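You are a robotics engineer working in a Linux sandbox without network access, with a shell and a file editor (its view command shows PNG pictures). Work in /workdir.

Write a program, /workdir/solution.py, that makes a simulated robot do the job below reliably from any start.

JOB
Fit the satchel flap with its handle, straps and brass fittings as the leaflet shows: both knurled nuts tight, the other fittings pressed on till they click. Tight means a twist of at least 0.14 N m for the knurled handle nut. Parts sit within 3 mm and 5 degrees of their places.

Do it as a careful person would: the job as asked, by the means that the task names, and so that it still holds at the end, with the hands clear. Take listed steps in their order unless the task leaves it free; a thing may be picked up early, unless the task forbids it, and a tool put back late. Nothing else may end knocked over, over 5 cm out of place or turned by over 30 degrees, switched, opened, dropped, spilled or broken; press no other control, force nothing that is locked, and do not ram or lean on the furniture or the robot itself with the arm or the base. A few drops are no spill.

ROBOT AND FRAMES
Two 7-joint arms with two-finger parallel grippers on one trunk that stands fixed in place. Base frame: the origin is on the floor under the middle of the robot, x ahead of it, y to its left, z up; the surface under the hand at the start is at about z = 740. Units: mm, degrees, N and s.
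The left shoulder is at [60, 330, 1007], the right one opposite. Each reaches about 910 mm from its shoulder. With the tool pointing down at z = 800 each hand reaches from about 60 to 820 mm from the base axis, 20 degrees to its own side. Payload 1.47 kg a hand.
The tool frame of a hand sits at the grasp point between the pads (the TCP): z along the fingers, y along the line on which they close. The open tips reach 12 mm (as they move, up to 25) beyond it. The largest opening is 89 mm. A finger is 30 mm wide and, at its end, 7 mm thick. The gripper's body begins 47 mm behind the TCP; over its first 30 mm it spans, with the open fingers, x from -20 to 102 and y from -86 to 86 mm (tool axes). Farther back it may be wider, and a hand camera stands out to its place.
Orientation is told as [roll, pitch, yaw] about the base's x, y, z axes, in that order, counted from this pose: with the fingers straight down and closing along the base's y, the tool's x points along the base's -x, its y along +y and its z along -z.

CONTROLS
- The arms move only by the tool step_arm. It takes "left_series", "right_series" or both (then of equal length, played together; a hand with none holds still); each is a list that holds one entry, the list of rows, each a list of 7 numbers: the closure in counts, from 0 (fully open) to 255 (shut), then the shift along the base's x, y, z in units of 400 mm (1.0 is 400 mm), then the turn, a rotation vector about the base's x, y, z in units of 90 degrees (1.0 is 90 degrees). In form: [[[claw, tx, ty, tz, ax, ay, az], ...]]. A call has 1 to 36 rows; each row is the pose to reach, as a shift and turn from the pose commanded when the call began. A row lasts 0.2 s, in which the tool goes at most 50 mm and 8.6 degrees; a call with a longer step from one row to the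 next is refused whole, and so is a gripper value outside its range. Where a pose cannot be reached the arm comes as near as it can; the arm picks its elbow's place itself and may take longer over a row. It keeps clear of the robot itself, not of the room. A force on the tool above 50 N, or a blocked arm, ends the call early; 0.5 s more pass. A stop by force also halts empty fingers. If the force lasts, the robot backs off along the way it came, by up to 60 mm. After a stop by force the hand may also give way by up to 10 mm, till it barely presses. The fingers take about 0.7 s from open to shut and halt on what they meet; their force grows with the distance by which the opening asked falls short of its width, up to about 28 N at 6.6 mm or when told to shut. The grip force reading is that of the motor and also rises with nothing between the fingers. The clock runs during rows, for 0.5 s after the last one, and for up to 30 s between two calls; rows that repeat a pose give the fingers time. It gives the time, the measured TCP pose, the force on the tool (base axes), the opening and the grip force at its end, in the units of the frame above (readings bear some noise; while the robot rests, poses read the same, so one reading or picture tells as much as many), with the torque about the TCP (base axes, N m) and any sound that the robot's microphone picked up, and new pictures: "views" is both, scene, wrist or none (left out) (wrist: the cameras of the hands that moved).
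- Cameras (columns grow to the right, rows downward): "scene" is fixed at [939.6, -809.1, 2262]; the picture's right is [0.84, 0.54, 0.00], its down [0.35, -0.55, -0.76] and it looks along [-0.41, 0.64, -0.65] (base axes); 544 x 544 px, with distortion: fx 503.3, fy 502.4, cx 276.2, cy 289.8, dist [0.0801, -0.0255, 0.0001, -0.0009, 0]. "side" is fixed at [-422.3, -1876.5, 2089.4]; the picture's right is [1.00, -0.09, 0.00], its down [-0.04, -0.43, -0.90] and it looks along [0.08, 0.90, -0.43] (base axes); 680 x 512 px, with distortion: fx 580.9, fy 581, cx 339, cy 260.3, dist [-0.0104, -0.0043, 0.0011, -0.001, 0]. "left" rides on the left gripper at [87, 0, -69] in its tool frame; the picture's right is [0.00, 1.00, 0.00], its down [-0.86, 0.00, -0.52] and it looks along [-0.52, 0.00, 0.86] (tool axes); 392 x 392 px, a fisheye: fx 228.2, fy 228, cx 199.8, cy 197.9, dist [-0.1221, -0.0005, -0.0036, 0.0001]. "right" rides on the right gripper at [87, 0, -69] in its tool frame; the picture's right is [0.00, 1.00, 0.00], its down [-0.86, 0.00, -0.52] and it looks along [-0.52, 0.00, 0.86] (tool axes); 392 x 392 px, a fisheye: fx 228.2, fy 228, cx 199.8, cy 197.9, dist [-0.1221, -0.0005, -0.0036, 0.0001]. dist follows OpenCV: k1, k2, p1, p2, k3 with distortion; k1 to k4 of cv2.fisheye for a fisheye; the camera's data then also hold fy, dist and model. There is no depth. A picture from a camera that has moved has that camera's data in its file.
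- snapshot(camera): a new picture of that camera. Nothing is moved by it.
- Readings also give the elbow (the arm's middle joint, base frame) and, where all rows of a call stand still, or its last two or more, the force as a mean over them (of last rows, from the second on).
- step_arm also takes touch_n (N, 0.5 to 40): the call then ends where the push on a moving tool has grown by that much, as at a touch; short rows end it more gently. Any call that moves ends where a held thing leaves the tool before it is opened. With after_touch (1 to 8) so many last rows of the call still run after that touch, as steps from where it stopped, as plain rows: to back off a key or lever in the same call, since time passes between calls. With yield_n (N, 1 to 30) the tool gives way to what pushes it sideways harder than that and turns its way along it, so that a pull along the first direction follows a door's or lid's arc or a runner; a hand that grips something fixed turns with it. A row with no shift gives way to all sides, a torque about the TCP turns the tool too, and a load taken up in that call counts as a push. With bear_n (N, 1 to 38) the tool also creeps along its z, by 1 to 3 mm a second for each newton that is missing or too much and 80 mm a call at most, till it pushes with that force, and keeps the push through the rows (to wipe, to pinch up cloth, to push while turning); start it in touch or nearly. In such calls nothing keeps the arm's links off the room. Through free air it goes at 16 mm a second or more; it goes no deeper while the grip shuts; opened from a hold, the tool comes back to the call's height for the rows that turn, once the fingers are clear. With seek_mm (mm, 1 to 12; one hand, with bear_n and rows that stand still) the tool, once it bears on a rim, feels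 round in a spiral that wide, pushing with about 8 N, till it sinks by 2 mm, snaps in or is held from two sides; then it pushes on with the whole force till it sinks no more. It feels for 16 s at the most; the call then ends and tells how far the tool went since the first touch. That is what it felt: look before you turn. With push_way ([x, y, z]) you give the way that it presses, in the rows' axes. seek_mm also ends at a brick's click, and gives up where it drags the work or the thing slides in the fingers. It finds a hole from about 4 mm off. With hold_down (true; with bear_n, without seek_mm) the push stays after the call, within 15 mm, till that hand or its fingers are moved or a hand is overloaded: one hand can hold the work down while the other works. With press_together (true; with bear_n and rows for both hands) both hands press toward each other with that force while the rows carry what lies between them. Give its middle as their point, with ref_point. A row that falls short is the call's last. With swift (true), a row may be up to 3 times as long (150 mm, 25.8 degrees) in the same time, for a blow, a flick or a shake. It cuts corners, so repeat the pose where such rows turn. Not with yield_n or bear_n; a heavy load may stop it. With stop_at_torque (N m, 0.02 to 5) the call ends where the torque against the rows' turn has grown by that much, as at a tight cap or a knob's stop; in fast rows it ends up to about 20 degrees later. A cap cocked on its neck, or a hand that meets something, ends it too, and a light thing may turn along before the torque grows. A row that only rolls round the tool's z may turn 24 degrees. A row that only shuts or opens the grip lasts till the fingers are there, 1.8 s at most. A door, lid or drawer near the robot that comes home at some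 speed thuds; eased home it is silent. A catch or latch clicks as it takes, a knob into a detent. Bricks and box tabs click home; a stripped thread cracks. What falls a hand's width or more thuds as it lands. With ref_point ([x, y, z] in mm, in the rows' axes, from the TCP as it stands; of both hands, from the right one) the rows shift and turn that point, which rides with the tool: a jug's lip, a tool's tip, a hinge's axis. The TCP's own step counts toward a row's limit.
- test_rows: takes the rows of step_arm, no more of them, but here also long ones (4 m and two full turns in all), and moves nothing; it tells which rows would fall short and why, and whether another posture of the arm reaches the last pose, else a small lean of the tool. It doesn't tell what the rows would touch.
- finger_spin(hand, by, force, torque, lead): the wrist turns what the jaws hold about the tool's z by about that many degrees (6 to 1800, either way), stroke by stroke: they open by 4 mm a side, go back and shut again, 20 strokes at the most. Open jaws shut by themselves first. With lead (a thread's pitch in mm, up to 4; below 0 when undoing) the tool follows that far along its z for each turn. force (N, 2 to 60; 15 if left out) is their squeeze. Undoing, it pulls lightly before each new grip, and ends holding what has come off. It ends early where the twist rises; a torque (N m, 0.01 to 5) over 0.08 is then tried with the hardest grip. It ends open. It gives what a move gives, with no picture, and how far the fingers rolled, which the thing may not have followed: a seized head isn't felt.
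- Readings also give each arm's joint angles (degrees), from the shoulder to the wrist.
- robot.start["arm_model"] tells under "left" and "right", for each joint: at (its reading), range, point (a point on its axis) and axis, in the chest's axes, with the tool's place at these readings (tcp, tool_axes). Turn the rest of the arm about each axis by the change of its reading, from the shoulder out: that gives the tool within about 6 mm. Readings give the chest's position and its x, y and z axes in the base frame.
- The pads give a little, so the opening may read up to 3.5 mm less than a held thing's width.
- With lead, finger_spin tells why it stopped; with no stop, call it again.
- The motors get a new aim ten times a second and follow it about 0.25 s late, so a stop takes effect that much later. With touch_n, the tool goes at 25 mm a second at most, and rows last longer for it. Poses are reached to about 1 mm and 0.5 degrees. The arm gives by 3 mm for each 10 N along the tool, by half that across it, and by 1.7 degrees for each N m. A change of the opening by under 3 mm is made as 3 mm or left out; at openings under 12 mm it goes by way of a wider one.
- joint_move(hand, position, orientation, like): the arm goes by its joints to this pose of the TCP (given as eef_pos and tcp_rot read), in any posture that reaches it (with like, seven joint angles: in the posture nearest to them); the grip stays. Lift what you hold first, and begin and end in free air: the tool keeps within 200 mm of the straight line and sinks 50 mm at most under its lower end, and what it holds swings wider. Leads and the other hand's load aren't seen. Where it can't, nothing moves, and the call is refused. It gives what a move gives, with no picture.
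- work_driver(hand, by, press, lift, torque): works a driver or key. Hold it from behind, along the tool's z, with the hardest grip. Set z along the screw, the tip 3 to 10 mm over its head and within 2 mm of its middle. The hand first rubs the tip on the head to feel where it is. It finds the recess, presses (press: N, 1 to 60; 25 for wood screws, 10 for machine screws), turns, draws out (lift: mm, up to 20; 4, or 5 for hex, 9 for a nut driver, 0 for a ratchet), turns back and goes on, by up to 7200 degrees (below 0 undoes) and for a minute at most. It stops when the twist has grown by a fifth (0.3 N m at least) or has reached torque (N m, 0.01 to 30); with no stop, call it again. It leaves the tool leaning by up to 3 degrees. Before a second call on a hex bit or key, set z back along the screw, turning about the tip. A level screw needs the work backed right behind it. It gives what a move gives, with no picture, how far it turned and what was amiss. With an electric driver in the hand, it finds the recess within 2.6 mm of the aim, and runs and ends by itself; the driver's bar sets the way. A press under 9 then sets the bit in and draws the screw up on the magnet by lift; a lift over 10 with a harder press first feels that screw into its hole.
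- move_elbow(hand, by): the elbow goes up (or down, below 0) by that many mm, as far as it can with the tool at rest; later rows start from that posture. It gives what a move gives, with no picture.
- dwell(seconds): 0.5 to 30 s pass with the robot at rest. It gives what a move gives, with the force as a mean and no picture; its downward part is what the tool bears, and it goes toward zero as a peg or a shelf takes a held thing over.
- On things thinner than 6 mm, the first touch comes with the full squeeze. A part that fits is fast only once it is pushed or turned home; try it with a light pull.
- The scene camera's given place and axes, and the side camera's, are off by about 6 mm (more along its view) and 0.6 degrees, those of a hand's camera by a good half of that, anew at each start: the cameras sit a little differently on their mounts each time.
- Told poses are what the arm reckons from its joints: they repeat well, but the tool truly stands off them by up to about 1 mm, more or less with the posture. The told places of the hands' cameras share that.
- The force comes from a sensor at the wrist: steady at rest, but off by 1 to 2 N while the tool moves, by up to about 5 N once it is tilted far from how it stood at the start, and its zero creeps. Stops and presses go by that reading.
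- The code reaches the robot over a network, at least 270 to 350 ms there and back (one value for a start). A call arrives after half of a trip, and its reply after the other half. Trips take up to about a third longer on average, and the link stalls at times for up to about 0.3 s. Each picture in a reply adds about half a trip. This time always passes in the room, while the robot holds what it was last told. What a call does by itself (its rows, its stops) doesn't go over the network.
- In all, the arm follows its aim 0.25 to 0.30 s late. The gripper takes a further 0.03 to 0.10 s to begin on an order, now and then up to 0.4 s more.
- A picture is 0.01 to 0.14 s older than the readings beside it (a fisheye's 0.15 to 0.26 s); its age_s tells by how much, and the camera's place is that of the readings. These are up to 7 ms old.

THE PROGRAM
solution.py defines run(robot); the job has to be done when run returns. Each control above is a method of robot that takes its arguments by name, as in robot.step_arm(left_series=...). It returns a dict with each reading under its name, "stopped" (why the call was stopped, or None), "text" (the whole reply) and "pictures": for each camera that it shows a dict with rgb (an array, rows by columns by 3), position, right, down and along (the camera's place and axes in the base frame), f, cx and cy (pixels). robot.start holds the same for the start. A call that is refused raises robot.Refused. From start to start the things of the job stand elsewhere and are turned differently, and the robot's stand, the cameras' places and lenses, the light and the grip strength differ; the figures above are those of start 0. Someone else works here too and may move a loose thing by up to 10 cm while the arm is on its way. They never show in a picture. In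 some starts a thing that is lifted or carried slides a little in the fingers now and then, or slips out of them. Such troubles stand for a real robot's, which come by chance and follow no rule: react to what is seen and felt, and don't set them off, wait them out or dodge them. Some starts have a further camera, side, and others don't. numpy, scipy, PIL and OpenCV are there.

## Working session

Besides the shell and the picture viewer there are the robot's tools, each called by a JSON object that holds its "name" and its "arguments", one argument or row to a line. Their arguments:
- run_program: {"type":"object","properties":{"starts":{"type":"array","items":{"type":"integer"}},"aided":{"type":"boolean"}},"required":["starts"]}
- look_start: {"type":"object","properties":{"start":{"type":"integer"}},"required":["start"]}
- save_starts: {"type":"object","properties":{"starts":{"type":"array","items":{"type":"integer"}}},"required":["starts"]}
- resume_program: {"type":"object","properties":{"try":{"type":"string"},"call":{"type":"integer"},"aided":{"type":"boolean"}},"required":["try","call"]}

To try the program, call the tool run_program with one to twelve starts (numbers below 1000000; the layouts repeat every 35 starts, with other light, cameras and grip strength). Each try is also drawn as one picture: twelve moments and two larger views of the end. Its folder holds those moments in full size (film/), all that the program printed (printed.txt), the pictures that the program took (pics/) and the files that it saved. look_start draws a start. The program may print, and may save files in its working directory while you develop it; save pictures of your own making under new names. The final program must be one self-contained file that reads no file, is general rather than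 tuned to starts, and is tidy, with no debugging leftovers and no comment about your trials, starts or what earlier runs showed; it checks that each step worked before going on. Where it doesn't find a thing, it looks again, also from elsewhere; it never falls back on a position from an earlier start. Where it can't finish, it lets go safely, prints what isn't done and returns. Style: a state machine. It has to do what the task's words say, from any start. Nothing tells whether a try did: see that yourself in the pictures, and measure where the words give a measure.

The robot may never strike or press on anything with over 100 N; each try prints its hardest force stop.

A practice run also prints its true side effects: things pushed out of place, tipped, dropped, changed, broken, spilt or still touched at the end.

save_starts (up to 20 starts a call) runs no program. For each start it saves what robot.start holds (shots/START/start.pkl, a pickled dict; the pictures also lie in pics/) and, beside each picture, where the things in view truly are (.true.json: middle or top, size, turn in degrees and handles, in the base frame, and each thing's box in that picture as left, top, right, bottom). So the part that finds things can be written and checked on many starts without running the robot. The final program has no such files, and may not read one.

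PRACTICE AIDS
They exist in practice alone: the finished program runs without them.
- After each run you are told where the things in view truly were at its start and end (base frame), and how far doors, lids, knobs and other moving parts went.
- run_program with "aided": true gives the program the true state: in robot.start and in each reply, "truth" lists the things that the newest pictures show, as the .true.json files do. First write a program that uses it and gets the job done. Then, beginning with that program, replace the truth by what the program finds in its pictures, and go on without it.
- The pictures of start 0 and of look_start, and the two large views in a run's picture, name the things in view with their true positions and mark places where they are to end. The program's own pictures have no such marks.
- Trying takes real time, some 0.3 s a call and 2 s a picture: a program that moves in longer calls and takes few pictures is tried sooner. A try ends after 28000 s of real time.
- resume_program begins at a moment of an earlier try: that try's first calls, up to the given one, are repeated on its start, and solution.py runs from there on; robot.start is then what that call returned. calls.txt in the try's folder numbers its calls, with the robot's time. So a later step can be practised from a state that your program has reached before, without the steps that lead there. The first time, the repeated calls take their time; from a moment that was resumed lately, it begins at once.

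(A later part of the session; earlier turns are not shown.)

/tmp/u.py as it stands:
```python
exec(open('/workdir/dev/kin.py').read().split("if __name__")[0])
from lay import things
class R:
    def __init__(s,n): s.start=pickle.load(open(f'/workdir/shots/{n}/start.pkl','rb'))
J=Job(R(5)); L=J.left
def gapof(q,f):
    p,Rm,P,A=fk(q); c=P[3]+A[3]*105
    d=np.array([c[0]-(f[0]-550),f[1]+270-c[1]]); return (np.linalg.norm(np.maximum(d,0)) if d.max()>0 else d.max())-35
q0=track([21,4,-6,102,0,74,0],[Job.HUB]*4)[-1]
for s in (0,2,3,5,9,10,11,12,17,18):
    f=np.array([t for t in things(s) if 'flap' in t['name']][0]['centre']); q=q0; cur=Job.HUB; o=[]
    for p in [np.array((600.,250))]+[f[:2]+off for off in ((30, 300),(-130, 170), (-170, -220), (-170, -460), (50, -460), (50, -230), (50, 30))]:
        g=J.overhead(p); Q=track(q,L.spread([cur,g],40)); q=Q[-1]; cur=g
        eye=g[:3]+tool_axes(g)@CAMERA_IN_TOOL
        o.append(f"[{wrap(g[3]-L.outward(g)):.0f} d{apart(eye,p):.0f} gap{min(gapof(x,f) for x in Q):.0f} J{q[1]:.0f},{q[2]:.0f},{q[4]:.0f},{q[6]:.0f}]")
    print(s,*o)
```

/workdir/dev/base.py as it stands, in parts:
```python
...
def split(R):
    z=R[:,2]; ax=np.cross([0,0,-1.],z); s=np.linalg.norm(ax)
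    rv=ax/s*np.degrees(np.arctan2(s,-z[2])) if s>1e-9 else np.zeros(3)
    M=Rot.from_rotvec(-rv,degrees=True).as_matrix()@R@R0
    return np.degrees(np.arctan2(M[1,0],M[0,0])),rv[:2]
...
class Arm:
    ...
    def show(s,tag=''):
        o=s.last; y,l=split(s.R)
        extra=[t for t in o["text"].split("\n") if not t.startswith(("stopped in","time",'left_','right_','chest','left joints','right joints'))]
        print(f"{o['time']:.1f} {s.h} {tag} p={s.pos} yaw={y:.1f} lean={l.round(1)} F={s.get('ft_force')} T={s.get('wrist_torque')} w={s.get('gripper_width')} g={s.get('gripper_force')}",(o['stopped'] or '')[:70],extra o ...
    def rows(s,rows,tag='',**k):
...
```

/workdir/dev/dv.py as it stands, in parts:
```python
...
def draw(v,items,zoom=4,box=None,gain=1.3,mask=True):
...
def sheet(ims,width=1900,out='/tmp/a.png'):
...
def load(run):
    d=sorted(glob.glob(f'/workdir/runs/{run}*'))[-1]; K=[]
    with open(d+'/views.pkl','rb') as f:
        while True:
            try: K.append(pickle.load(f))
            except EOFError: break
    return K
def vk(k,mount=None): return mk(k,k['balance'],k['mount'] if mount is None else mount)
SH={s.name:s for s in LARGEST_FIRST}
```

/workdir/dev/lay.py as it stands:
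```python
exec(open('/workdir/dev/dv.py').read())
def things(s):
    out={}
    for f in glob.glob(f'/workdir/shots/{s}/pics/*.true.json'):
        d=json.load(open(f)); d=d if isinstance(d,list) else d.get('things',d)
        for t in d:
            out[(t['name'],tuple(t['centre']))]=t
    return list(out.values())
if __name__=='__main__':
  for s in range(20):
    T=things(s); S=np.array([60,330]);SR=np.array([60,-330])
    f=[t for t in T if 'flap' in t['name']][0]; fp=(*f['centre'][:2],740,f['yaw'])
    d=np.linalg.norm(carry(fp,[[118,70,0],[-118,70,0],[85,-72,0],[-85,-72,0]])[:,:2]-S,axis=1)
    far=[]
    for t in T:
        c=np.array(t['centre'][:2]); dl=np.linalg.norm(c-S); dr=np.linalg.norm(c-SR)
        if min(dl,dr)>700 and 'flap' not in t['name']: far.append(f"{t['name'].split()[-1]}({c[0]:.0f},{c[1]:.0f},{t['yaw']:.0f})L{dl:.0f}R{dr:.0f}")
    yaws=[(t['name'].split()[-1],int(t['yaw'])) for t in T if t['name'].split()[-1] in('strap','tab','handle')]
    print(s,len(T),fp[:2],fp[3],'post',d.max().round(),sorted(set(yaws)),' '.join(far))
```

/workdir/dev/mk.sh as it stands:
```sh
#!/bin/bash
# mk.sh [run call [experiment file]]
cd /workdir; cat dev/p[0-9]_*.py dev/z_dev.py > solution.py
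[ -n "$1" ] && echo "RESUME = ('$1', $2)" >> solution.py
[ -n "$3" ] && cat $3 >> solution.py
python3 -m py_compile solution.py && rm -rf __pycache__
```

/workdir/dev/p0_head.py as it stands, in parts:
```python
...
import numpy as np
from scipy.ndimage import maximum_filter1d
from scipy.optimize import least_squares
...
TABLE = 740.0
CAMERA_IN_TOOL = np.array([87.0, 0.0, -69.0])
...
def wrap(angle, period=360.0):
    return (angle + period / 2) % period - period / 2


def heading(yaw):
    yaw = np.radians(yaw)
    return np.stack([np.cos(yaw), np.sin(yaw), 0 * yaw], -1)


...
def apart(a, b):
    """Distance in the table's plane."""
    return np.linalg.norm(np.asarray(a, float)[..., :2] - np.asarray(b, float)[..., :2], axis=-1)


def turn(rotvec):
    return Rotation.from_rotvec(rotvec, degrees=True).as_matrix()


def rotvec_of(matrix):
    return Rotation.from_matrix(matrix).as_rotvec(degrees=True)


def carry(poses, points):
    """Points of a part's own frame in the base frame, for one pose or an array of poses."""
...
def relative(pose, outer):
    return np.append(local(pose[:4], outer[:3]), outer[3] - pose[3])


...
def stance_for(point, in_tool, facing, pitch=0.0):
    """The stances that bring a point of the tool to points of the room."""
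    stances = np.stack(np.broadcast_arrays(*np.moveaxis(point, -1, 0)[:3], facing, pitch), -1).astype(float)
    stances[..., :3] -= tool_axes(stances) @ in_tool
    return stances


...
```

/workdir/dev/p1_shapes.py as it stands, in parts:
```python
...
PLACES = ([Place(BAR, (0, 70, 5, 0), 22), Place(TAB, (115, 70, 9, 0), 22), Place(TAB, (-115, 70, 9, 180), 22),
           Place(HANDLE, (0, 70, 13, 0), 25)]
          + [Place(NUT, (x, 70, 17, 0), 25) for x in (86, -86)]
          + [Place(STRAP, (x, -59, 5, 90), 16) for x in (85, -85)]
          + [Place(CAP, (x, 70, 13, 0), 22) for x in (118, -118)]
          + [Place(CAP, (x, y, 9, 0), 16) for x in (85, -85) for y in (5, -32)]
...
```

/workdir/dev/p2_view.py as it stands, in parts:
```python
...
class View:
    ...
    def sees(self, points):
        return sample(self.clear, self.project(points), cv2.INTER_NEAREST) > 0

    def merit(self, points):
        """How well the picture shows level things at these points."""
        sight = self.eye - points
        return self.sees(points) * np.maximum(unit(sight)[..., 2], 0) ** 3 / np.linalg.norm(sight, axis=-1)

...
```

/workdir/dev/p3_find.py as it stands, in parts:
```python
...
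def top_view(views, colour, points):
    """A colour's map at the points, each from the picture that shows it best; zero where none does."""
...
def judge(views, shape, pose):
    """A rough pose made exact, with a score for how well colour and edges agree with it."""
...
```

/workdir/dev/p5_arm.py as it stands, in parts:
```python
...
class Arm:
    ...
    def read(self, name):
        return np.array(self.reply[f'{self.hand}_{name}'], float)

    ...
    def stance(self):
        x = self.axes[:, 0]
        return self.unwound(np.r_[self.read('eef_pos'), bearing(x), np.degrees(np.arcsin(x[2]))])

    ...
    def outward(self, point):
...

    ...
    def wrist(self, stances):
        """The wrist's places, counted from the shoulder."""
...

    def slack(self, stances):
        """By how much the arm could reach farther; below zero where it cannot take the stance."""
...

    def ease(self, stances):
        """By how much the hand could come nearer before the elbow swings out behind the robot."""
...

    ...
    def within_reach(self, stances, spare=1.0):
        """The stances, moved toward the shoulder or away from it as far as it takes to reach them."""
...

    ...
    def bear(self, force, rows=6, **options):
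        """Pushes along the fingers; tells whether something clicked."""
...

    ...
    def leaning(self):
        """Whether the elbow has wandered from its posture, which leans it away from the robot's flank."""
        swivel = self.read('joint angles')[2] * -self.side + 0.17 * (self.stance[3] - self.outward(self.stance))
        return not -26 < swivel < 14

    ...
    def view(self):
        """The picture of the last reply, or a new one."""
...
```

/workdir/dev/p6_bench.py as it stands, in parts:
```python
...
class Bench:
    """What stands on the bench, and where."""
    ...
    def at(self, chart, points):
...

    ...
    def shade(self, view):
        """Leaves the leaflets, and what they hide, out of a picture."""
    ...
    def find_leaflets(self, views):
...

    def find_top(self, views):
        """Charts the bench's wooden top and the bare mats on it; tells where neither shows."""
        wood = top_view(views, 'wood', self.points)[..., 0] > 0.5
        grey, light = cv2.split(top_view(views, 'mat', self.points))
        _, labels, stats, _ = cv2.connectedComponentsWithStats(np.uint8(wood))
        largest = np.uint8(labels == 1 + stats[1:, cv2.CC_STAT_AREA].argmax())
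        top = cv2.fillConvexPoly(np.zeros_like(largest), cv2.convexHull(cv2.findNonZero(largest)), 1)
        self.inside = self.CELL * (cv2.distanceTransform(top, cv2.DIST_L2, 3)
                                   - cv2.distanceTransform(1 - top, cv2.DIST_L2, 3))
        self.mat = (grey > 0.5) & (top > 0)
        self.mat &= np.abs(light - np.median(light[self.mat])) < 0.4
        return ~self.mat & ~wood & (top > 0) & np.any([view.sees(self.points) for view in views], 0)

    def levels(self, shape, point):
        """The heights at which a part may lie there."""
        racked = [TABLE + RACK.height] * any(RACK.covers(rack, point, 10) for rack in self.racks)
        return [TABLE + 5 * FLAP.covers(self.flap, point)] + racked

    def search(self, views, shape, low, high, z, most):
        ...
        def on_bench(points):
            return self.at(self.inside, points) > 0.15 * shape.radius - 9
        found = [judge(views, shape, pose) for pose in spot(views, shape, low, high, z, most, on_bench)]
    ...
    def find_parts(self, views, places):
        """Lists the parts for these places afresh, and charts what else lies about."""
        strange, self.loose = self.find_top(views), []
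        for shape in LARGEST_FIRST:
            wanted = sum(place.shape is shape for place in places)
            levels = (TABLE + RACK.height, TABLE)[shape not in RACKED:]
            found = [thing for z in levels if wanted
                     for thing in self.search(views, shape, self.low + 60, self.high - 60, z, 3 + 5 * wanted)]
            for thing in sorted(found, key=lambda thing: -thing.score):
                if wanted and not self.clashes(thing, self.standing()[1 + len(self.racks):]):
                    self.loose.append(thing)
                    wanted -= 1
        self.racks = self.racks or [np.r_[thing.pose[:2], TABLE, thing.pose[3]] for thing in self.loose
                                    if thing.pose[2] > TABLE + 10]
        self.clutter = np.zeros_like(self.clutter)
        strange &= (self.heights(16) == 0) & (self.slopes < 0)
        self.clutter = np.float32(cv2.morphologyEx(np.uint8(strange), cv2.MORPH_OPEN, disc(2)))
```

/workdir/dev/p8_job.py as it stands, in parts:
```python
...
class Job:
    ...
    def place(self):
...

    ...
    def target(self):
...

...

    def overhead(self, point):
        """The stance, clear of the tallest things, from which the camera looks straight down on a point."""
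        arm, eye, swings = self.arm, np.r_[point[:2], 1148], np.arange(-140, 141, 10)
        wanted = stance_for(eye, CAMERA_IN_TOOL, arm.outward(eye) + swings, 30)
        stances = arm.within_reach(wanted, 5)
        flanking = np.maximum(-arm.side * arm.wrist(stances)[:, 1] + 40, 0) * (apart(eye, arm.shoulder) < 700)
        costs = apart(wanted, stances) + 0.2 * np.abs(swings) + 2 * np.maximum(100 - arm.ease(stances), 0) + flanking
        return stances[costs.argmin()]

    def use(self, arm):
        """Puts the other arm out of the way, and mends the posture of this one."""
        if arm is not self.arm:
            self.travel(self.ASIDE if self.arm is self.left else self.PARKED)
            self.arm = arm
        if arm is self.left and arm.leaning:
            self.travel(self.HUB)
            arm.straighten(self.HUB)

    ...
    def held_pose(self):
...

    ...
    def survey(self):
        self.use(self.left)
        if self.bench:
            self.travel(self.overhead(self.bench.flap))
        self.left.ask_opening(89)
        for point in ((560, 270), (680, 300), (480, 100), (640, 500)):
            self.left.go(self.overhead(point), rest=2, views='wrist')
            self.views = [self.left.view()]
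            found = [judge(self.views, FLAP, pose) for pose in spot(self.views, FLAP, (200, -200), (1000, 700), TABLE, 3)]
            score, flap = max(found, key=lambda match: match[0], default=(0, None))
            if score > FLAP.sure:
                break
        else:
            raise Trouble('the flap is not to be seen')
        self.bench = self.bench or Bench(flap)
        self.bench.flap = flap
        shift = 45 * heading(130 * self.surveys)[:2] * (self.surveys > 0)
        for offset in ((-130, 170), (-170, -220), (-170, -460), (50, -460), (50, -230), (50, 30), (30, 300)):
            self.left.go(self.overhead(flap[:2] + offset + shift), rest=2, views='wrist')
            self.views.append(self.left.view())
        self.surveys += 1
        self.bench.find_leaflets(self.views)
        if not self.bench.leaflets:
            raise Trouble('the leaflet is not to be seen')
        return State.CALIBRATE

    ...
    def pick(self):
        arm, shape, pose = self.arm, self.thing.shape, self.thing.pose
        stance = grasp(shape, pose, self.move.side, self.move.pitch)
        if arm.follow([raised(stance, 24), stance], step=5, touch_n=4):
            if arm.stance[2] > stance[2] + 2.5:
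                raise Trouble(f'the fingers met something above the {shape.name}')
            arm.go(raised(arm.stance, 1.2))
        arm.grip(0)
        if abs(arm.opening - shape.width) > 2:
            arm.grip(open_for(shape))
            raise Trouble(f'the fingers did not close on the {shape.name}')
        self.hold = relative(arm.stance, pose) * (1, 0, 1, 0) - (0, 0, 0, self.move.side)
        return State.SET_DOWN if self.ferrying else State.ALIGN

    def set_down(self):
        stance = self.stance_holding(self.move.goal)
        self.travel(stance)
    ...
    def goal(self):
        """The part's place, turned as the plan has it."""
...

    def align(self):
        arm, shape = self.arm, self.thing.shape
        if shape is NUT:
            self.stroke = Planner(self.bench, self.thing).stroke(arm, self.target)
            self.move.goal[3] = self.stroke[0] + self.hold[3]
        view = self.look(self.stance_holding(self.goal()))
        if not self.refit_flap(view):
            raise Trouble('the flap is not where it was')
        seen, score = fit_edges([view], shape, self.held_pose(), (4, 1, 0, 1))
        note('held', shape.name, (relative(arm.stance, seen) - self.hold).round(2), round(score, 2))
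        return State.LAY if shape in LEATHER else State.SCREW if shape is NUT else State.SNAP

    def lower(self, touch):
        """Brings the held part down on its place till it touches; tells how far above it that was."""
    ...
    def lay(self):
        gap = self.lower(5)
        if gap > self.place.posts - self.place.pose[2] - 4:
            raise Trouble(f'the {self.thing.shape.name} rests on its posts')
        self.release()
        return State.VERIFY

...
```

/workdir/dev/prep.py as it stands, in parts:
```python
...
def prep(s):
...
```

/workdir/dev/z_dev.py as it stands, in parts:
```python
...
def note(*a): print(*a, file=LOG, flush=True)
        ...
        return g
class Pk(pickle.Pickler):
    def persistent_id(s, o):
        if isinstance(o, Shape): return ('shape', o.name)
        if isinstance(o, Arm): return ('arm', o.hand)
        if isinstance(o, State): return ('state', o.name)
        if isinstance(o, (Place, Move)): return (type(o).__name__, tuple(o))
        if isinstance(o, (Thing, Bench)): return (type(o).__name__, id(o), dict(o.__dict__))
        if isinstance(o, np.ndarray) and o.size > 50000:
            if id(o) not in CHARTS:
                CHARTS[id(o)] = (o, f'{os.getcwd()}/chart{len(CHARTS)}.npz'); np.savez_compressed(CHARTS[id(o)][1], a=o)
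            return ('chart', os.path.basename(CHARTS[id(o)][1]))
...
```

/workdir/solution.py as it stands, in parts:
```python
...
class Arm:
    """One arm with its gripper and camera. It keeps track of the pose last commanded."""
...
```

```bash
cd /workdir; python3 - <<'EOF'
p='/workdir/dev/p8_job.py'; s=open(p).read()
a=s.index("    def overhead(self, point):"); b=s.index("    def use(self, arm):")
s=s[:a]+'''    def overhead(self, point):
        """A stance, clear of the tallest things, from which the camera looks down on a point. It keeps
        the wrist well ahead of the shoulder and off the robot's flank, so that the elbow stays tucked in."""
        arm, point = self.arm, np.r_[point[:2], TABLE]
        swings, pitches = np.array(list(itertools.product(range(0, 81, 10), range(0, 46, 5)))).T
        facings = arm.outward(point) - arm.side * swings
        wanted = stance_for(point + (0, 0, 400) + heading(facings) * 400 * np.tan(np.radians(30 - pitches))[:, None],
                            CAMERA_IN_TOOL, facings, pitches)
        wanted[:, 2] = self.HUB[2] + 10
        stances = arm.within_reach(wanted, 5)
        flanking = np.maximum(-arm.side * arm.wrist(stances)[:, 1] + 20, 0) * (arm.slack(stances) > 40)
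        costs = (apart(wanted, stances) + swings + 3 * np.abs(pitches - 30)
                 + np.maximum(90 - arm.ease(stances), 0) + flanking)
        return stances[costs.argmin()]

'''+s[b:]
open(p,'w').write(s)
EOF
sed -i 's/d{apart(eye,p):.0f}/p{g[4]:.0f} d{apart(eye,p):.0f}/' /tmp/u.py; python3 /tmp/u.py
```

```text
0 [0 p20 d71 gap137 J1,-9,0,-0] [0 p20 d68 gap98 J48,-21,17,-6] [0 p5 d187 gap103 J34,-22,12,-6] [0 p20 d71 gap122 J-3,-3,-0,0] [0 p30 d0 gap159 J8,7,-2,1] [0 p30 d2 gap235 J49,2,-2,1] [0 p30 d0 gap200 J21,-3,2,-1] [21 p30 d0 gap156 J16,-20,-10,29]
2 [0 p20 d71 gap82 J1,-9,0,-0] [56 p35 d35 gap39 J-1,-9,-39,86] [98 p45 d107 gap50 J-5,12,-36,127] [0 p15 d107 gap41 J-2,-5,-0,0] [0 p30 d0 gap153 J11,2,-1,0] [0 p30 d0 gap236 J42,-3,3,-1] [0 p30 d0 gap166 J8,-10,2,-2] [0 p25 d35 gap69 J-3,-21,-2,1]
3 [0 p20 d71 gap48 J1,-9,0,-0] [0 p15 d107 gap47 J39,-20,14,-6] [75 p30 d0 gap30 J-6,-25,-34,101] [0 p20 d71 gap13 J-2,-27,-1,1] [0 p30 d0 gap106 J16,-18,8,-5] [0 p35 d35 gap219 J43,-19,18,-8] [0 p30 d0 gap177 J22,-27,16,-9] [0 p30 d0 gap73 J8,-40,9,-6]
5 [0 p20 d71 gap147 J1,-9,0,-0] [0 p5 d182 gap143 J45,-23,16,-6] [98 p45 d107 gap77 J-6,-8,-37,129] [0 p10 d146 gap75 J-7,-27,-4,3] [0 p30 d0 gap184 J-4,-19,-3,2] [0 p30 d0 gap234 J25,-25,16,-9] [0 p30 d0 gap165 J-4,-37,-5,3] [0 p20 d71 gap120 J-2,-51,-2,2]
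9 [0 p20 d71 gap241 J1,-9,0,-0] [92 p40 d71 gap177 J-2,1,-37,120] [109 p45 d111 gap167 J-23,19,-25,134] [0 p5 d187 gap132 J-5,-8,-1,1] [0 p25 d35 gap306 J1,-2,0,-0] [0 p30 d0 gap334 J13,-11,4,-3] [0 p20 d71 gap275 J-4,-18,-2,1] [0 p10 d146 gap207 J-9,-32,-6,4]
10 [0 p20 d71 gap86 J1,-9,0,-0] [58 p40 d71 gap43 J-1,-6,-45,93] [98 p45 d107 gap65 J-4,10,-37,126] [0 p15 d107 gap43 J-4,-7,-1,0] [0 p30 d0 gap147 J8,1,-0,0] [0 p30 d0 gap231 J38,-5,4,-2] [0 p30 d0 gap164 J7,-12,3,-2] [0 p25 d35 gap72 J-2,-23,-1,1]
11 [0 p20 d71 gap157 J1,-9,0,-0] [0 p25 d35 gap113 J38,-23,17,-8] [0 p5 d187 gap116 J39,-21,14,-6] [0 p20 d71 gap134 J-4,-4,-0,0] [0 p30 d0 gap174 J6,6,-1,1] [0 p30 d0 gap244 J48,1,-1,0] [0 p30 d0 gap213 J22,-4,2,-1] [21 p30 d0 gap175 J18,-20,-8,28]
12 [0 p20 d71 gap106 J1,-9,0,-0] [0 p5 d187 gap109 J34,-21,12,-6] [99 p45 d107 gap30 J-9,8,-35,129] [0 p15 d107 gap56 J-5,-13,-1,1] [0 p30 d0 gap166 J9,-6,2,-1] [0 p30 d0 gap243 J37,-11,9,-4] [0 p30 d0 gap170 J5,-20,3,-2] [0 p20 d71 gap110 J0,-31,0,-0]
17 [0 p20 d71 gap28 J1,-9,0,-0] [0 p15 d107 gap29 J33,-20,12,-6] [85 p30 d0 gap13 J-3,-21,-31,108] [0 p20 d71 gap1 J-1,-22,-0,0] [0 p30 d0 gap102 J18,-14,7,-4] [0 p35 d35 gap215 J45,-15,15,-6] [0 p30 d0 gap166 J22,-23,13,-8] [0 p30 d0 gap48 J5,-35,5,-3]
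18 [0 p20 d71 gap43 J1,-9,0,-0] [0 p15 d107 gap43 J39,-20,14,-6] [75 p30 d0 gap25 J-6,-24,-34,101] [0 p20 d71 gap10 J-1,-26,-1,1] [0 p30 d0 gap105 J16,-17,8,-5] [0 p35 d35 gap218 J44,-18,17,-8] [0 p30 d0 gap175 J23,-26,15,-9] [0 p30 d0 gap69 J8,-39,8,-6]
```

```bash
cd /workdir; python3 - <<'EOF'
p='/workdir/dev/p8_job.py'; s=open(p).read()
a=s.index("    def overhead(self, point):"); b=s.index("    def use(self, arm):")
s=s[:a]+'''    def overhead(self, point):
        """A stance, clear of the tallest things, from which the camera looks down on a point. It keeps the
        wrist well ahead of the shoulder, the more so at the robot's flank, so that the elbow stays tucked in."""
        arm, point = self.arm, np.r_[point[:2], TABLE]
        way, distance = arm.outward(point), apart(point, arm.shoulder)
        wrist = max(np.interp(-arm.side * way, (-30, 0, 20), (430, 510, 550)), distance - 157)
        pitch = np.interp(distance - wrist, (-138, 157), (0, 30))
        radius = wrist + 247 * np.sin(np.radians(pitch))
        return arm.within_reach(np.r_[(arm.shoulder + radius * heading(way))[:2], self.HUB[2] + 10, way, pitch], 5)

'''+s[b:]
s=s.replace("((-130, 170), (-170, -220), (-170, -460), (50, -460), (50, -230), (50, 30), (30, 300))","((30, 300), (-130, 170), (50, 30), (50, -230), (50, -460), (-170, -460), (-170, -220))")
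open(p,'w').write(s)
EOF
sed -i 's/((30, 300),(-130, 170), (-170, -220), (-170, -460), (50, -460), (50, -230), (50, 30))/((30, 300), (-130, 170), (50, 30), (50, -230), (50, -460), (-170, -460), (-170, -220))/' /tmp/u.py; python3 /tmp/u.py
```

```text
0 [0 p20 d84 gap141 J3,-9,1,-0] [0 p30 d7 gap105 J25,-23,15,-8] [0 p14 d131 gap110 J15,-23,7,-4] [0 p30 d7 gap121 J16,-15,7,-4] [0 p30 d7 gap147 J23,-6,4,-2] [0 p30 d2 gap224 J49,-1,1,-0] [0 p30 d7 gap228 J9,3,-1,1] [0 p22 d66 gap146 J-5,-6,-1,1]
2 [0 p20 d84 gap95 J3,-9,1,-0] [0 p16 d110 gap80 J15,-22,7,-4] [0 p0 d225 gap87 J9,-17,3,-2] [0 p23 d62 gap86 J3,-9,1,-0] [0 p30 d7 gap103 J10,2,-1,0] [0 p30 d7 gap199 J44,7,-6,2] [0 p30 d7 gap233 J13,14,-5,3] [0 p20 d84 gap107 J-8,7,1,-1]
3 [0 p20 d84 gap55 J3,-9,1,-0] [0 p26 d38 gap38 J17,-22,9,-6] [0 p9 d164 gap38 J10,-19,4,-3] [0 p30 d7 gap44 J7,-11,3,-2] [0 p30 d7 gap73 J22,-1,1,-0] [0 p30 d22 gap187 J49,3,-3,1] [0 p30 d7 gap209 J17,8,-4,2] [0 p25 d49 gap69 J-7,0,0,-0]
5 [0 p20 d84 gap159 J3,-9,1,-0] [0 p16 d111 gap125 J16,-26,9,-6] [0 p0 d259 gap136 J15,-23,6,-4] [0 p17 d103 gap142 J6,-13,2,-1] [0 p30 d7 gap152 J-2,-0,-0,0] [0 p30 d7 gap198 J25,7,-4,3] [0 p30 d7 gap226 J-3,15,1,-1] [0 p13 d137 gap163 J-9,6,1,-1]
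9 [0 p20 d84 gap254 J3,-9,1,-0] [0 p2 d211 gap215 J16,-28,8,-5] [0 p0 d397 gap237 J14,-23,6,-4] [0 p7 d180 gap233 J1,-9,0,-0] [0 p23 d58 gap234 J-7,5,1,-1] [0 p30 d7 gap275 J15,13,-5,3] [0 p30 d7 gap303 J-5,22,4,-3] [0 p8 d171 gap269 J-10,16,3,-2]
10 [0 p20 d84 gap99 J3,-9,1,-0] [0 p17 d103 gap79 J16,-23,8,-5] [0 p0 d222 gap88 J10,-19,3,-2] [0 p23 d64 gap88 J4,-10,1,-1] [0 p30 d7 gap106 J9,1,-0,0] [0 p30 d7 gap196 J41,6,-6,2] [0 p30 d7 gap227 J10,14,-4,3] [0 p19 d91 gap110 J-8,6,1,-1]
11 [0 p20 d84 gap161 J3,-9,1,-0] [0 p30 d7 gap119 J29,-23,16,-9] [0 p15 d123 gap124 J16,-24,8,-5] [0 p30 d7 gap140 J17,-16,8,-5] [0 p30 d7 gap165 J23,-7,4,-3] [0 p30 d2 gap236 J49,-2,1,-0] [0 p30 d7 gap237 J7,2,-0,0] [0 p22 d72 gap166 J-4,-8,-1,1]
12 [0 p20 d84 gap120 J3,-9,1,-0] [0 p14 d131 gap103 J15,-22,7,-4] [0 p0 d252 gap112 J9,-17,3,-2] [0 p21 d80 gap110 J2,-9,0,-0] [0 p30 d7 gap122 J6,3,-1,0] [0 p30 d7 gap205 J39,8,-7,3] [0 p30 d7 gap245 J11,16,-5,3] [0 p18 d96 gap130 J-8,9,2,-1]
17 [0 p20 d84 gap38 J3,-9,1,-0] [0 p24 d51 gap23 J16,-21,8,-5] [0 p8 d171 gap26 J9,-17,3,-2] [0 p30 d8 gap29 J6,-10,2,-1] [0 p30 d7 gap59 J22,-0,0,-0] [0 p30 d30 gap187 J50,4,-4,1] [0 p30 d7 gap211 J19,9,-5,3] [0 p25 d45 gap55 J-7,2,0,-0]
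18 [0 p20 d84 gap50 J3,-9,1,-0] [0 p26 d38 gap33 J17,-22,9,-6] [0 p9 d163 gap34 J10,-18,4,-2] [0 p30 d7 gap40 J8,-11,2,-2] [0 p30 d7 gap70 J22,-1,1,-0] [0 p30 d26 gap186 J50,3,-3,1] [0 p30 d7 gap209 J17,8,-4,2] [0 p25 d47 gap65 J-7,0,0,-0]
```

```bash
cd /workdir; python3 - <<'EOF'
p='/workdir/dev/p6_bench.py'; s=open(p).read()
s=s.replace("> 0.15 * shape.radius - 9","> 0.25 * shape.radius - 9")
s=s.replace('''            for thing in sorted(found, key=lambda thing: -thing.score):
                if wanted''','''            for thing in sorted(found, key=credit, reverse=True):
                if wanted''')
s=s.replace('''        strange, self.loose = self.find_top(views), []
''','''        def credit(thing):
            seen = np.any([view.sees(carry(thing.pose, thing.shape.probes[:, 0])) for view in views], 0).mean()
            return thing.score * seen + 0.04 * (thing.pose[2] > TABLE + 10)

        strange, self.loose = self.find_top(views), []
''')
open(p,'w').write(s)
p='/workdir/dev/p5_arm.py'; s=open(p).read()
s=s.replace('''        swivel = self.read('joint angles')[2] * -self.side + 0.17 * (self.stance[3] - self.outward(self.stance))
        return not -26 < swivel < 14''','''        way = self.outward(self.stance)
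        swivel = -self.side * (self.read('joint angles')[2] + 0.17 * (self.stance[3] - way) + 0.45 * way)
        return not -28 < swivel < 6''')
open(p,'w').write(s)
EOF
cat > /tmp/u.py <<'EOF'
exec(open('/workdir/dev/prep.py').read().split("if __name__")[0])
for s in (1,9):
    V,fp=prep(s); V=V[:9]; t=time.time(); B=Bench(fp); B.find_leaflets(V); B.find_parts([B.shade(v) for v in V],PLACES)
    T=things(s)
    print(s,' '.join(f'{t.shape.name.split()[-1]}({t.pose[2]:.0f}):{t.score:.2f}/{min([apart(t.pose,u["centre"]) for u in T if u["name"]==t.shape.name]+[999]):.0f}/in{B.at(B.inside,t.pose):.0f}' for t in B.loose))
EOF
python3 /tmp/u.py
```

```text
1 bar(754):0.36/1/in248 handle(740):0.42/2/in84 strap(754):0.47/2/in269 strap(754):0.46/3/in260 tab(754):0.44/2/in329 tab(754):0.44/2/in336 frame(740):0.58/2/in168 lock(740):0.56/2/in128 keeper(740):0.56/2/in287 keeper(740):0.55/2/in122 nut(740):0.56/2/in241 nut(740):0.46/2/in479 cap(740):0.50/2/in48 cap(740):0.48/2/in124 cap(740):0.47/173/in244 cap(740):0.46/2/in164 cap(740):0.45/133/in241 cap(740):0.39/265/in365
9 bar(754):0.28/2/in294 handle(740):0.35/2/in57 strap(754):0.42/3/in296 strap(740):0.34/4/in296 tab(754):0.39/1/in243 tab(754):0.36/2/in223 frame(740):0.53/999/in134 lock(740):0.53/999/in290 keeper(740):0.52/2/in126 keeper(740):0.50/2/in97 nut(740):0.56/2/in258 nut(740):0.51/3/in94 cap(740):0.43/2/in61 cap(740):0.42/1/in220 cap(740):0.42/2/in222 cap(740):0.42/196/in353 cap(740):0.41/1/in181 cap(740):0.40/2/in46
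```

```bash
cd /workdir; python3 - <<'EOF'
p='/workdir/dev/p8_job.py'; s=open(p).read()
s=s.replace('''        self.hold = relative(arm.stance, pose) * (1, 0, 1, 0) - (0, 0, 0, self.move.side)
''','''        self.hold = relative(arm.stance, pose) * (1, 0, 1, 0) - (0, 0, 0, self.move.side)
        if not shape.period:
            self.move.goal[3] += self.move.side
            self.move, self.hold[3] = self.move._replace(side=0), 0
''')
s=s.replace('''        note('held', shape.name, (relative(arm.stance, seen) - self.hold).round(2), round(score, 2))
''','''        slide = relative(arm.stance, seen) - self.hold
        slide[3] = wrap(slide[3])
        note('held', shape.name, slide.round(2), round(score, 2))
        self.hold = self.hold + slide
''')
s=s.replace('''        gap = self.lower(5)
        if gap > self.place.posts - self.place.pose[2] - 4:
''','''        perched = self.place.posts - self.place.pose[2] - 4
        if self.lower(5) > perched:
            self.arm.bear(9, seek_mm=4)
            note('seek', (self.held_pose() - self.goal()).round(1), self.arm.reply['text'][-400:])
        if self.held_pose()[2] - self.target[2] > perched:
''')
open(p,'w').write(s)
p='/workdir/dev/z_dev.py'; s=open(p).read()
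s=s.replace('''class Pk(''','''def fk(q, M):
    R = np.eye(3); t = np.zeros(3); P = []; A = []
    for k in range(7):
        p = np.array(M['point'][k]); a = np.array(M['axis'][k]); P.append(R @ p + t); A.append(R @ a)
        r = turn(a * (q[k] - M['at'][k])); t = R @ (p - r @ p) + t; R = R @ r
    c = np.array([0, 0, 1007.]); return R @ M['tcp'] + t + c, R @ np.array(M['tool_axes']).T, np.array(P) + c, np.array(A)
_send = Arm.send; MODEL = pickle.load(open('/workdir/shots/18/start.pkl', 'rb'))['arm_model']['left']
def send(self, rows, **o):
    j = JOB[0]
    if self.hand == 'left' and j.bench and np.abs(rows[-1]).max() > 20:
        q = self.read('joint angles'); f = j.bench.flap; worst = (999,)
        for row in rows:
            for it in range(2):
                p, R, P, A = fk(q, MODEL); J = np.vstack([np.cross(A, p - P).T / 1000, A.T])
                e = np.r_[(self.aim + row[:3] - p) / 1000, np.radians(rotvec_of(turn(row[3:]) @ self.aim_axes @ R.T))]
                q = q + np.degrees(J.T @ np.linalg.solve(J @ J.T + 1e-6 * np.eye(6), e))
            c = P[3] + A[3] * 105; d = np.array([c[0] - (f[0] - 550), f[1] + 270 - c[1]])
            worst = min(worst, (round((np.linalg.norm(np.maximum(d, 0)) if d.max() > 0 else d.max()) - 35), q[:3].round().tolist(), p.round().tolist()))
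        if worst[0] < 25: note('   GAP', j.robot.n + 1, *worst)
    return _send(self, rows, **o)
Arm.send = send
class Pk(''')
open(p,'w').write(s)
EOF
dev/mk.sh
```

```text
(no output)
```

{"name": "run_program", "arguments": {
  "starts": [5],
  "aided": true
}}

```text
start 5: the program ran to its end; ended at 289 s after 64 calls; force stops 0; side effects: none; picture: runs/022_start5/film.png
truly, at the start (base frame, mm): satchel flap middle [546.0, 278.0, 753.0], turned -88.0 degrees; handle bar middle [511.0, 534.0, 756.0], turned -11.0 degrees; pointed strap middle [524.0, 592.0, 756.0], turned -101.0 degrees; pointed strap middle [535.0, 651.0, 756.0], turned -101.0 degrees; ring tab middle [611.0, 69.0, 758.0], turned 12.0 degrees; ring tab middle [624.0, 10.0, 758.0], turned 12.0 degrees; rolled handle middle [377.0, 321.0, 765.0], turned 92.0 degrees; knurled handle nut middle [456.0, 14.0, 748.0], turned -108.0 degrees; strap keeper middle [456.0, -135.0, 744.0], turned -7.0 degrees; knurled handle nut middle [431.0, -40.0, 748.0], turned 134.0 degrees; strap keeper middle [515.0, -183.0, 744.0], turned 139.0 degrees; rivet cap middle [324.0, 307.0, 745.0], turned -30.0 degrees; rivet cap middle [390.0, 104.0, 745.0], turned 8.0 degrees; rivet cap middle [391.0, 164.0, 745.0], turned 38.0 degrees; rivet cap middle [511.0, 54.0, 745.0], turned 131.0 degrees; rivet cap middle [486.0, -39.0, 745.0], turned 60.0 degrees
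truly, at the end (base frame, mm): satchel flap middle [546.0, 278.0, 753.0], turned -88.0 degrees; handle bar middle [511.0, 534.0, 756.0], turned -11.0 degrees; pointed strap middle [524.0, 592.0, 756.0], turned -101.0 degrees; pointed strap middle [535.0, 651.0, 756.0], turned -101.0 degrees; ring tab middle [611.0, 69.0, 758.0], turned 12.0 degrees; ring tab middle [624.0, 10.0, 758.0], turned 12.0 degrees; rolled handle middle [377.0, 321.0, 765.0], turned 92.0 degrees; knurled handle nut middle [456.0, 14.0, 748.0], turned -108.0 degrees; strap keeper middle [456.0, -135.0, 744.0], turned -7.0 degrees; knurled handle nut middle [431.0, -40.0, 748.0], turned 134.0 degrees; strap keeper middle [515.0, -183.0, 744.0], turned 139.0 degrees; rivet cap middle [324.0, 307.0, 745.0], turned -30.0 degrees; rivet cap middle [391.0, 164.0, 745.0], turned 38.0 degrees; rivet cap middle [511.0, 54.0, 745.0], turned 131.0 degrees; rivet cap middle [486.0, -39.0, 745.0], turned 60.0 degrees; rivet cap middle [418.0, -86.0, 745.0], turned 8.0 degrees
find: the handle bar does not stay where it is seen
find: the handle bar does not stay where it is seen
find: the handle bar does not stay where it is seen
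find: the handle bar does not stay where it is seen
not done: handle bar
not done: ring tab
not done: ring tab
not done: rolled handle
not done: knurled handle nut
not done: knurled handle nut
not done: pointed strap
not done: pointed strap
not done: rivet cap
not done: rivet cap
not done: rivet cap
not done: rivet cap
not done: rivet cap
not done: rivet cap
not done: strap keeper
not done: strap keeper
not done: name card frame
not done: oval turn lock
```

```bash
cd /workdir/runs/022_start5; head -40 log.txt | cut -c1-400; cat > /tmp/u.py <<'EOF'
exec(open('/workdir/dev/dv.py').read())
K=load('022'); ims=[]
for i in (12,13,14,15):
    k=K[i]; v=vk(k); sh=SH[k['thing'][0]]
    ims.append(draw(v,[(sh,k['thing'][1])],zoom=1)); print(v.stance, judge([v],sh,k['thing'][1]))
sheet(ims)
EOF
python3 /tmp/u.py
```

```text
PREPARE call 0 t 0 real 0 
SURVEY call 2 t 8 real 4 
  view 0
  view 1
  view 2
  view 3
  view 4
  view 5
  view 6
  view 7
CALIBRATE call 10 t 29 real 21 
  view 8
  view 9
  view 10
  view 11
LIST_PARTS call 14 t 52 real 35 
  parts bar(281,669,754):0.41 handle(377,319,740):0.43 strap(526,591,754):0.36 strap(539,650,754):0.34 tab(612,69,754):0.44 tab(625,10,754):0.42 frame(709,-149,740):0.54 lock(340,90,740):0.52 keeper(456,-137,740):0.54 keeper(515,-185,740):0.45 nut(455,13,740):0.59 nut(431,-41,740):0.55 cap(486,-40,740):0.46 cap(511,53,740):0.44 cap(389,103,740):0.44 cap(418,-88,740):0.44 cap(391,163,740):0.40 cap(
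CHOOSE call 14 t 52 real 64 
FIND call 14 t 52 real 64 handle bar
  view 12 true [ 230.1 -134.9] z 754.0 754.0 yaw -11.0 90.1 tilt 0
  view 13 true [245.7   1.1] z 754.0 754.0 yaw -11.0 90.2 tilt 0
  view 14 true [246.1 109.1] z 754.0 740.0 yaw -11.0 90.4 tilt 0
  view 15 true [246.1 192.1] z 754.0 740.0 yaw -11.0 90.1 tilt 0
   TROUBLE Trouble('the handle bar does not stay where it is seen')
RECOVER call 27 t 134 real 109 handle bar
FIND call 28 t 136 real 110 handle bar
  view 16 true [248.   83.8] z 754.0 740.0 yaw -11.0 89.4 tilt 0
  view 17 true [246.7 173.1] z 754.0 740.0 yaw -11.0 90.0 tilt 0
  view 18 true [248.5  91.7] z 754.0 740.0 yaw -11.0 89.5 tilt 0
  view 19 true [246.6 181.5] z 754.0 740.0 yaw -11.0 90.3 tilt 0
   TROUBLE Trouble('the handle bar does not stay where it is seen')
RECOVER call 43 t 203 real 148 handle bar
FIND call 44 t 206 real 150 handle bar
  view 20 true [248.3  88.1] z 754.0 740.0 yaw -11.0 89.4 tilt 0
  view 21 true [246.6 146.7] z 754.0 740.0 yaw -11.0 90.1 tilt 0
  view 22 true [246.6 146.7] z 754.0 740.0 yaw -11.0 90.1 tilt 0
  view 23 true [249.1 141.3] z 754.0 740.0 yaw -11.0 89.9 tilt 0
  view 24 true [250.7 216.7] z 754.0 740.0 yaw -11.0 89.5 tilt 0
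   TROUBLE Trouble('the handle bar does not stay where it is seen')
RECOVER call 54 t 249 real 178 handle bar
[281.  668.7 839.5  90.1  -0.3] (np.float64(0.09985672247194102), array([280.25, 663.1 , 754.  ,  89.74]))
[265.5 536.8 839.8 -89.5   4.6] (np.float64(0.1580340465464999), array([263.83, 528.16, 754.  ,  90.14]))
[264.9 443.9 827.3 -89.2  20.2] (np.float64(0.2435774529951776), array([264.66, 419.96, 740.  ,  90.04]))
[264.7 341.  824.6  90.1   0.1] (np.float64(0.18456836816864583), array([261.88, 340.07, 740.  ,  89.36]))
```

View /tmp/a.png

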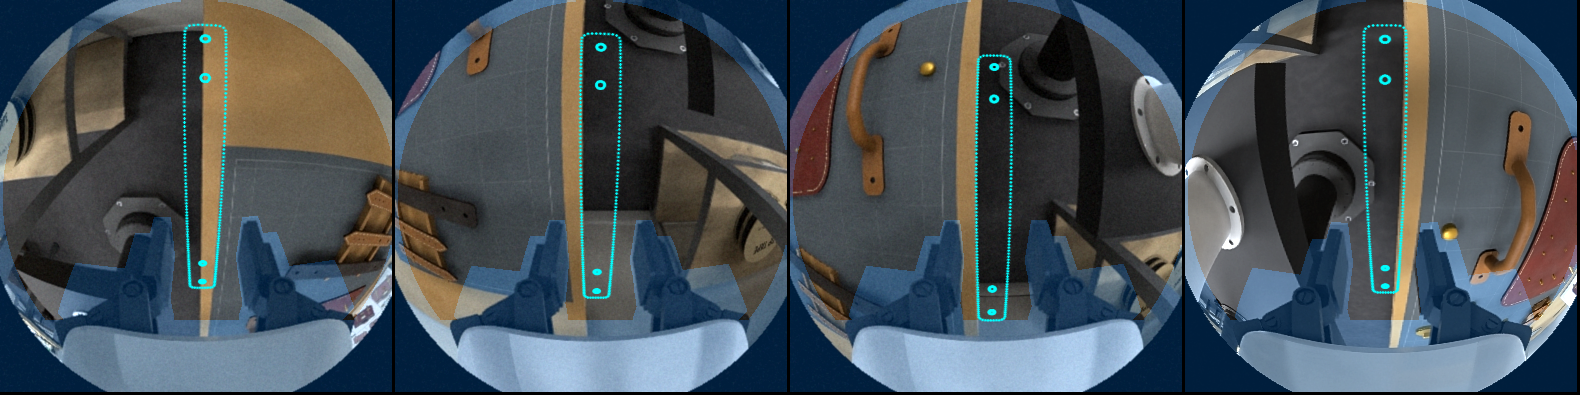

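```bash
cd /workdir; cat > /tmp/u.py <<'EOF'
exec(open('/workdir/dev/prep.py').read().split("if __name__")[0])
ims=[]
for s in (5,1,7,9,10,11):
    if s==5:
        K=load('022'); V=[vk(k,K[12]['mount']) for k in K[:8]]; fp=K[12]['flap']
    else: V,fp=prep(s); V=V[:9]
    B=Bench(fp); B.find_leaflets(V); V=[B.shade(v) for v in V]; B.find_top(V); P=B.points
    best=np.zeros(P.shape[:2]); im=np.zeros(P.shape[:2]+(3,)); num=0; den=1e-12
    for v in V:
        m=v.merit(P); im=np.where((m>best)[...,None],v.at(v.rgb,P),im); best=np.maximum(best,m)
    im=np.clip(im*1.3,0,255).astype(np.uint8); im[np.abs(B.inside)<3]=(255,0,0)
    ims.append(im[::-1,::-1])
sheet(ims)
EOF
python3 /tmp/u.py
```

```text
(no output)
```

View /tmp/a.png

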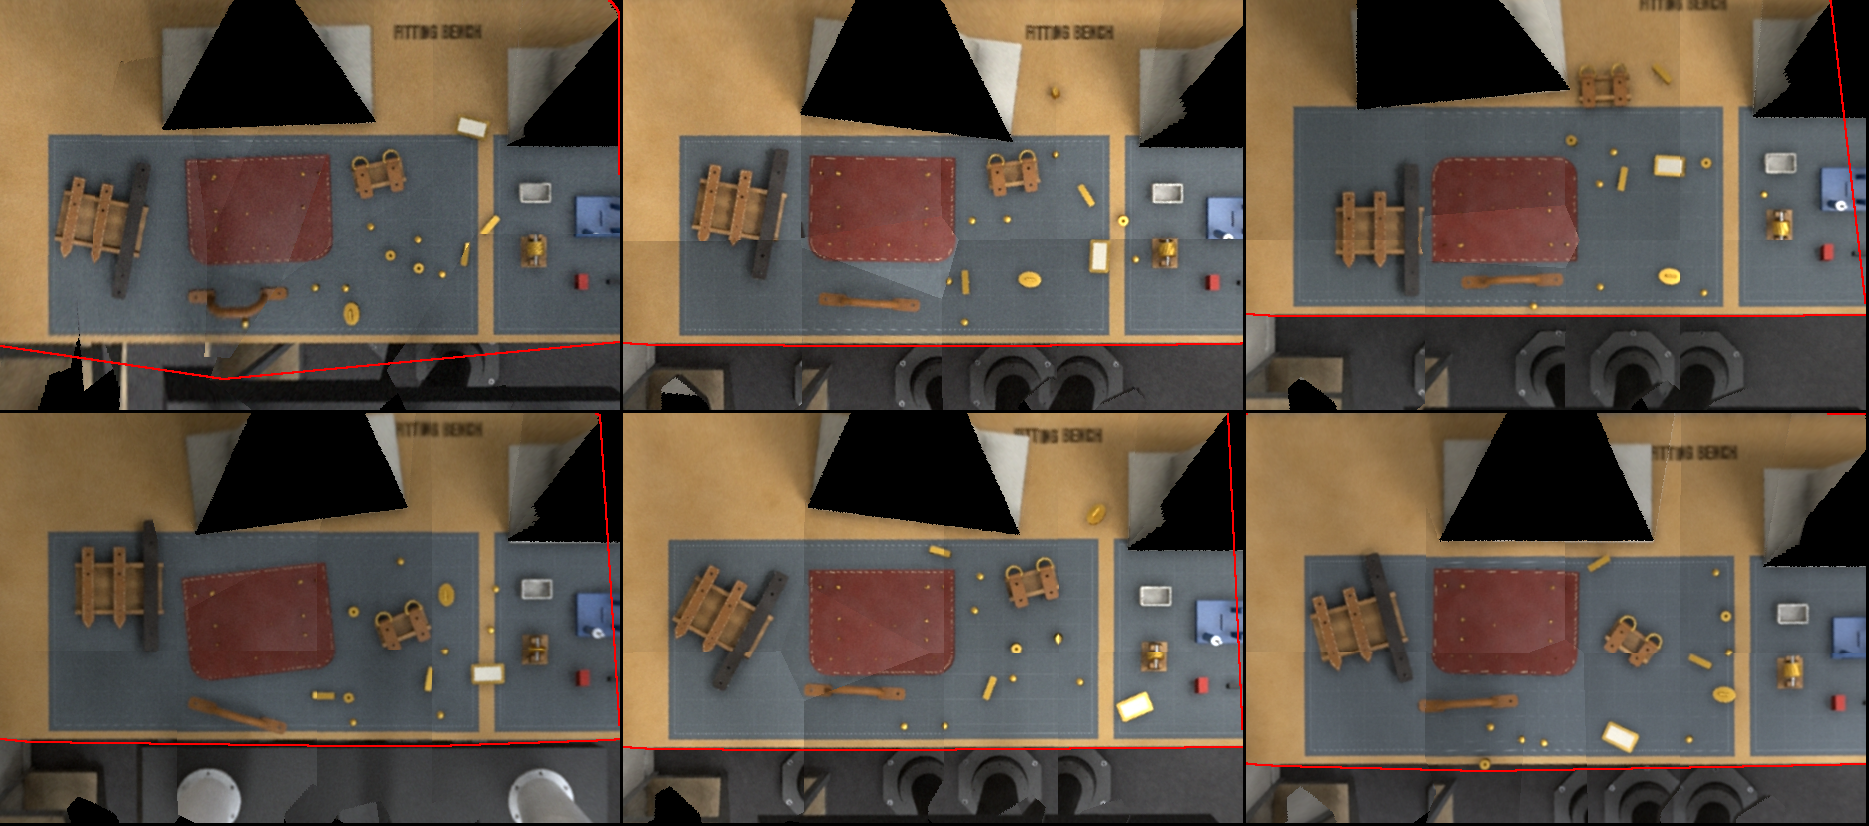

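```bash
cd /workdir; python3 - <<'EOF'
p='/workdir/dev/p6_bench.py'; s=open(p).read()
a=s.index("    def find_top(self, views):"); b=s.index("    def levels(")
s=s[:a]+'''    def find_top(self, views):
        """Charts the distance from the bench's front edge, and its bare mats; tells where other things show."""
        wood = top_view(views, 'wood', self.points)[..., 0] > 0.5
        grey, light = cv2.split(top_view(views, 'mat', self.points))
        front = median_filter(wood.argmax(0), 401, mode='reflect')
        self.inside = self.CELL * (np.arange(len(wood))[:, None] - front)
        self.mat = (grey > 0.5) & (self.inside > 0)
        self.mat &= np.abs(light - np.median(light[self.mat])) < 0.4
        return ~self.mat & ~wood & (self.inside > 8) & np.any([view.sees(self.points) for view in views], 0)

'''+s[b:]
open(p,'w').write(s)
p='/workdir/dev/p0_head.py'; s=open(p).read()
s=s.replace("import maximum_filter1d","import maximum_filter1d, median_filter")
open(p,'w').write(s)
EOF
sed -i 's/^    ims.append(im\[::-1,::-1\])/    print(s,np.percentile(B.low[0]+2*(B.inside<0).sum(0),[0,25,50,75,100]))/; s/^sheet(ims)//' /tmp/u.py; python3 /tmp/u.py; dev/mk.sh
```

```text
5 [274.39 278.39 280.39 280.39 282.39]
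1 [378.9 380.9 380.9 380.9 382.9]
7 [377.25 377.25 377.25 379.25 379.25]
9 [179.28 179.28 181.28 181.28 181.28]
10 [328.05 330.05 330.05 332.05 332.05]
11 [428.61 428.61 428.61 428.61 430.61]
```

{"name": "run_program", "arguments": {
  "starts": [5],
  "aided": true
}}

```text
start 5: the program ran to its end; ended at 695 s after 276 calls; force stops 0; side effects: none; picture: runs/023_start5/film.png
truly, at the start (base frame, mm): satchel flap middle [546.0, 278.0, 753.0], turned -88.0 degrees; handle bar middle [511.0, 534.0, 756.0], turned -11.0 degrees; pointed strap middle [524.0, 592.0, 756.0], turned -101.0 degrees; pointed strap middle [535.0, 651.0, 756.0], turned -101.0 degrees; ring tab middle [611.0, 69.0, 758.0], turned 12.0 degrees; ring tab middle [624.0, 10.0, 758.0], turned 12.0 degrees; rolled handle middle [377.0, 321.0, 765.0], turned 92.0 degrees; knurled handle nut middle [456.0, 14.0, 748.0], turned -108.0 degrees; strap keeper middle [456.0, -135.0, 744.0], turned -7.0 degrees; knurled handle nut middle [431.0, -40.0, 748.0], turned 134.0 degrees; strap keeper middle [515.0, -183.0, 744.0], turned 139.0 degrees; rivet cap middle [324.0, 307.0, 745.0], turned -30.0 degrees; rivet cap middle [390.0, 104.0, 745.0], turned 8.0 degrees; rivet cap middle [391.0, 164.0, 745.0], turned 38.0 degrees; rivet cap middle [511.0, 54.0, 745.0], turned 131.0 degrees; rivet cap middle [486.0, -39.0, 745.0], turned 60.0 degrees
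truly, at the end (base frame, mm): satchel flap middle [546.0, 286.0, 753.0], turned -90.0 degrees; handle bar middle [616.0, 286.0, 747.0], turned -90.0 degrees; pointed strap middle [487.0, 201.0, 747.0], turned -90.0 degrees; pointed strap middle [487.0, 371.0, 747.0], turned -90.0 degrees; ring tab middle [615.0, 172.0, 753.0], turned -90.0 degrees; ring tab middle [616.0, 401.0, 753.0], turned 90.0 degrees; rolled handle middle [615.0, 287.0, 778.0], turned 90.0 degrees; knurled handle nut middle [616.0, 200.0, 765.0], turned -4.0 degrees; strap keeper middle [456.0, -135.0, 744.0], turned -7.0 degrees; knurled handle nut middle [615.0, 372.0, 765.0], turned -63.0 degrees; strap keeper middle [515.0, -183.0, 744.0], turned 139.0 degrees; rivet cap middle [324.0, 307.0, 745.0], turned -30.0 degrees; rivet cap middle [614.0, 182.0, 760.0], turned 57.0 degrees; rivet cap middle [614.0, 162.0, 761.0], turned -60.0 degrees; rivet cap middle [662.0, 185.0, 745.0], turned 118.0 degrees; rivet cap middle [486.0, -39.0, 745.0], turned 60.0 degrees
align: stopped in row 7 (left hand): the held thing left the tool; the commanded pose is now the measured one
snap: the left arm fell short of its aim
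a rivet cap is not where it was
snap: the left arm fell short of its aim
a rivet cap is not where it was
snap: the left arm fell short of its aim
pick: the fingers met something above the rivet cap
not done: rivet cap
not done: rivet cap
not done: rivet cap
not done: rivet cap
not done: rivet cap
not done: rivet cap
not done: strap keeper
not done: strap keeper
not done: name card frame
not done: oval turn lock
```

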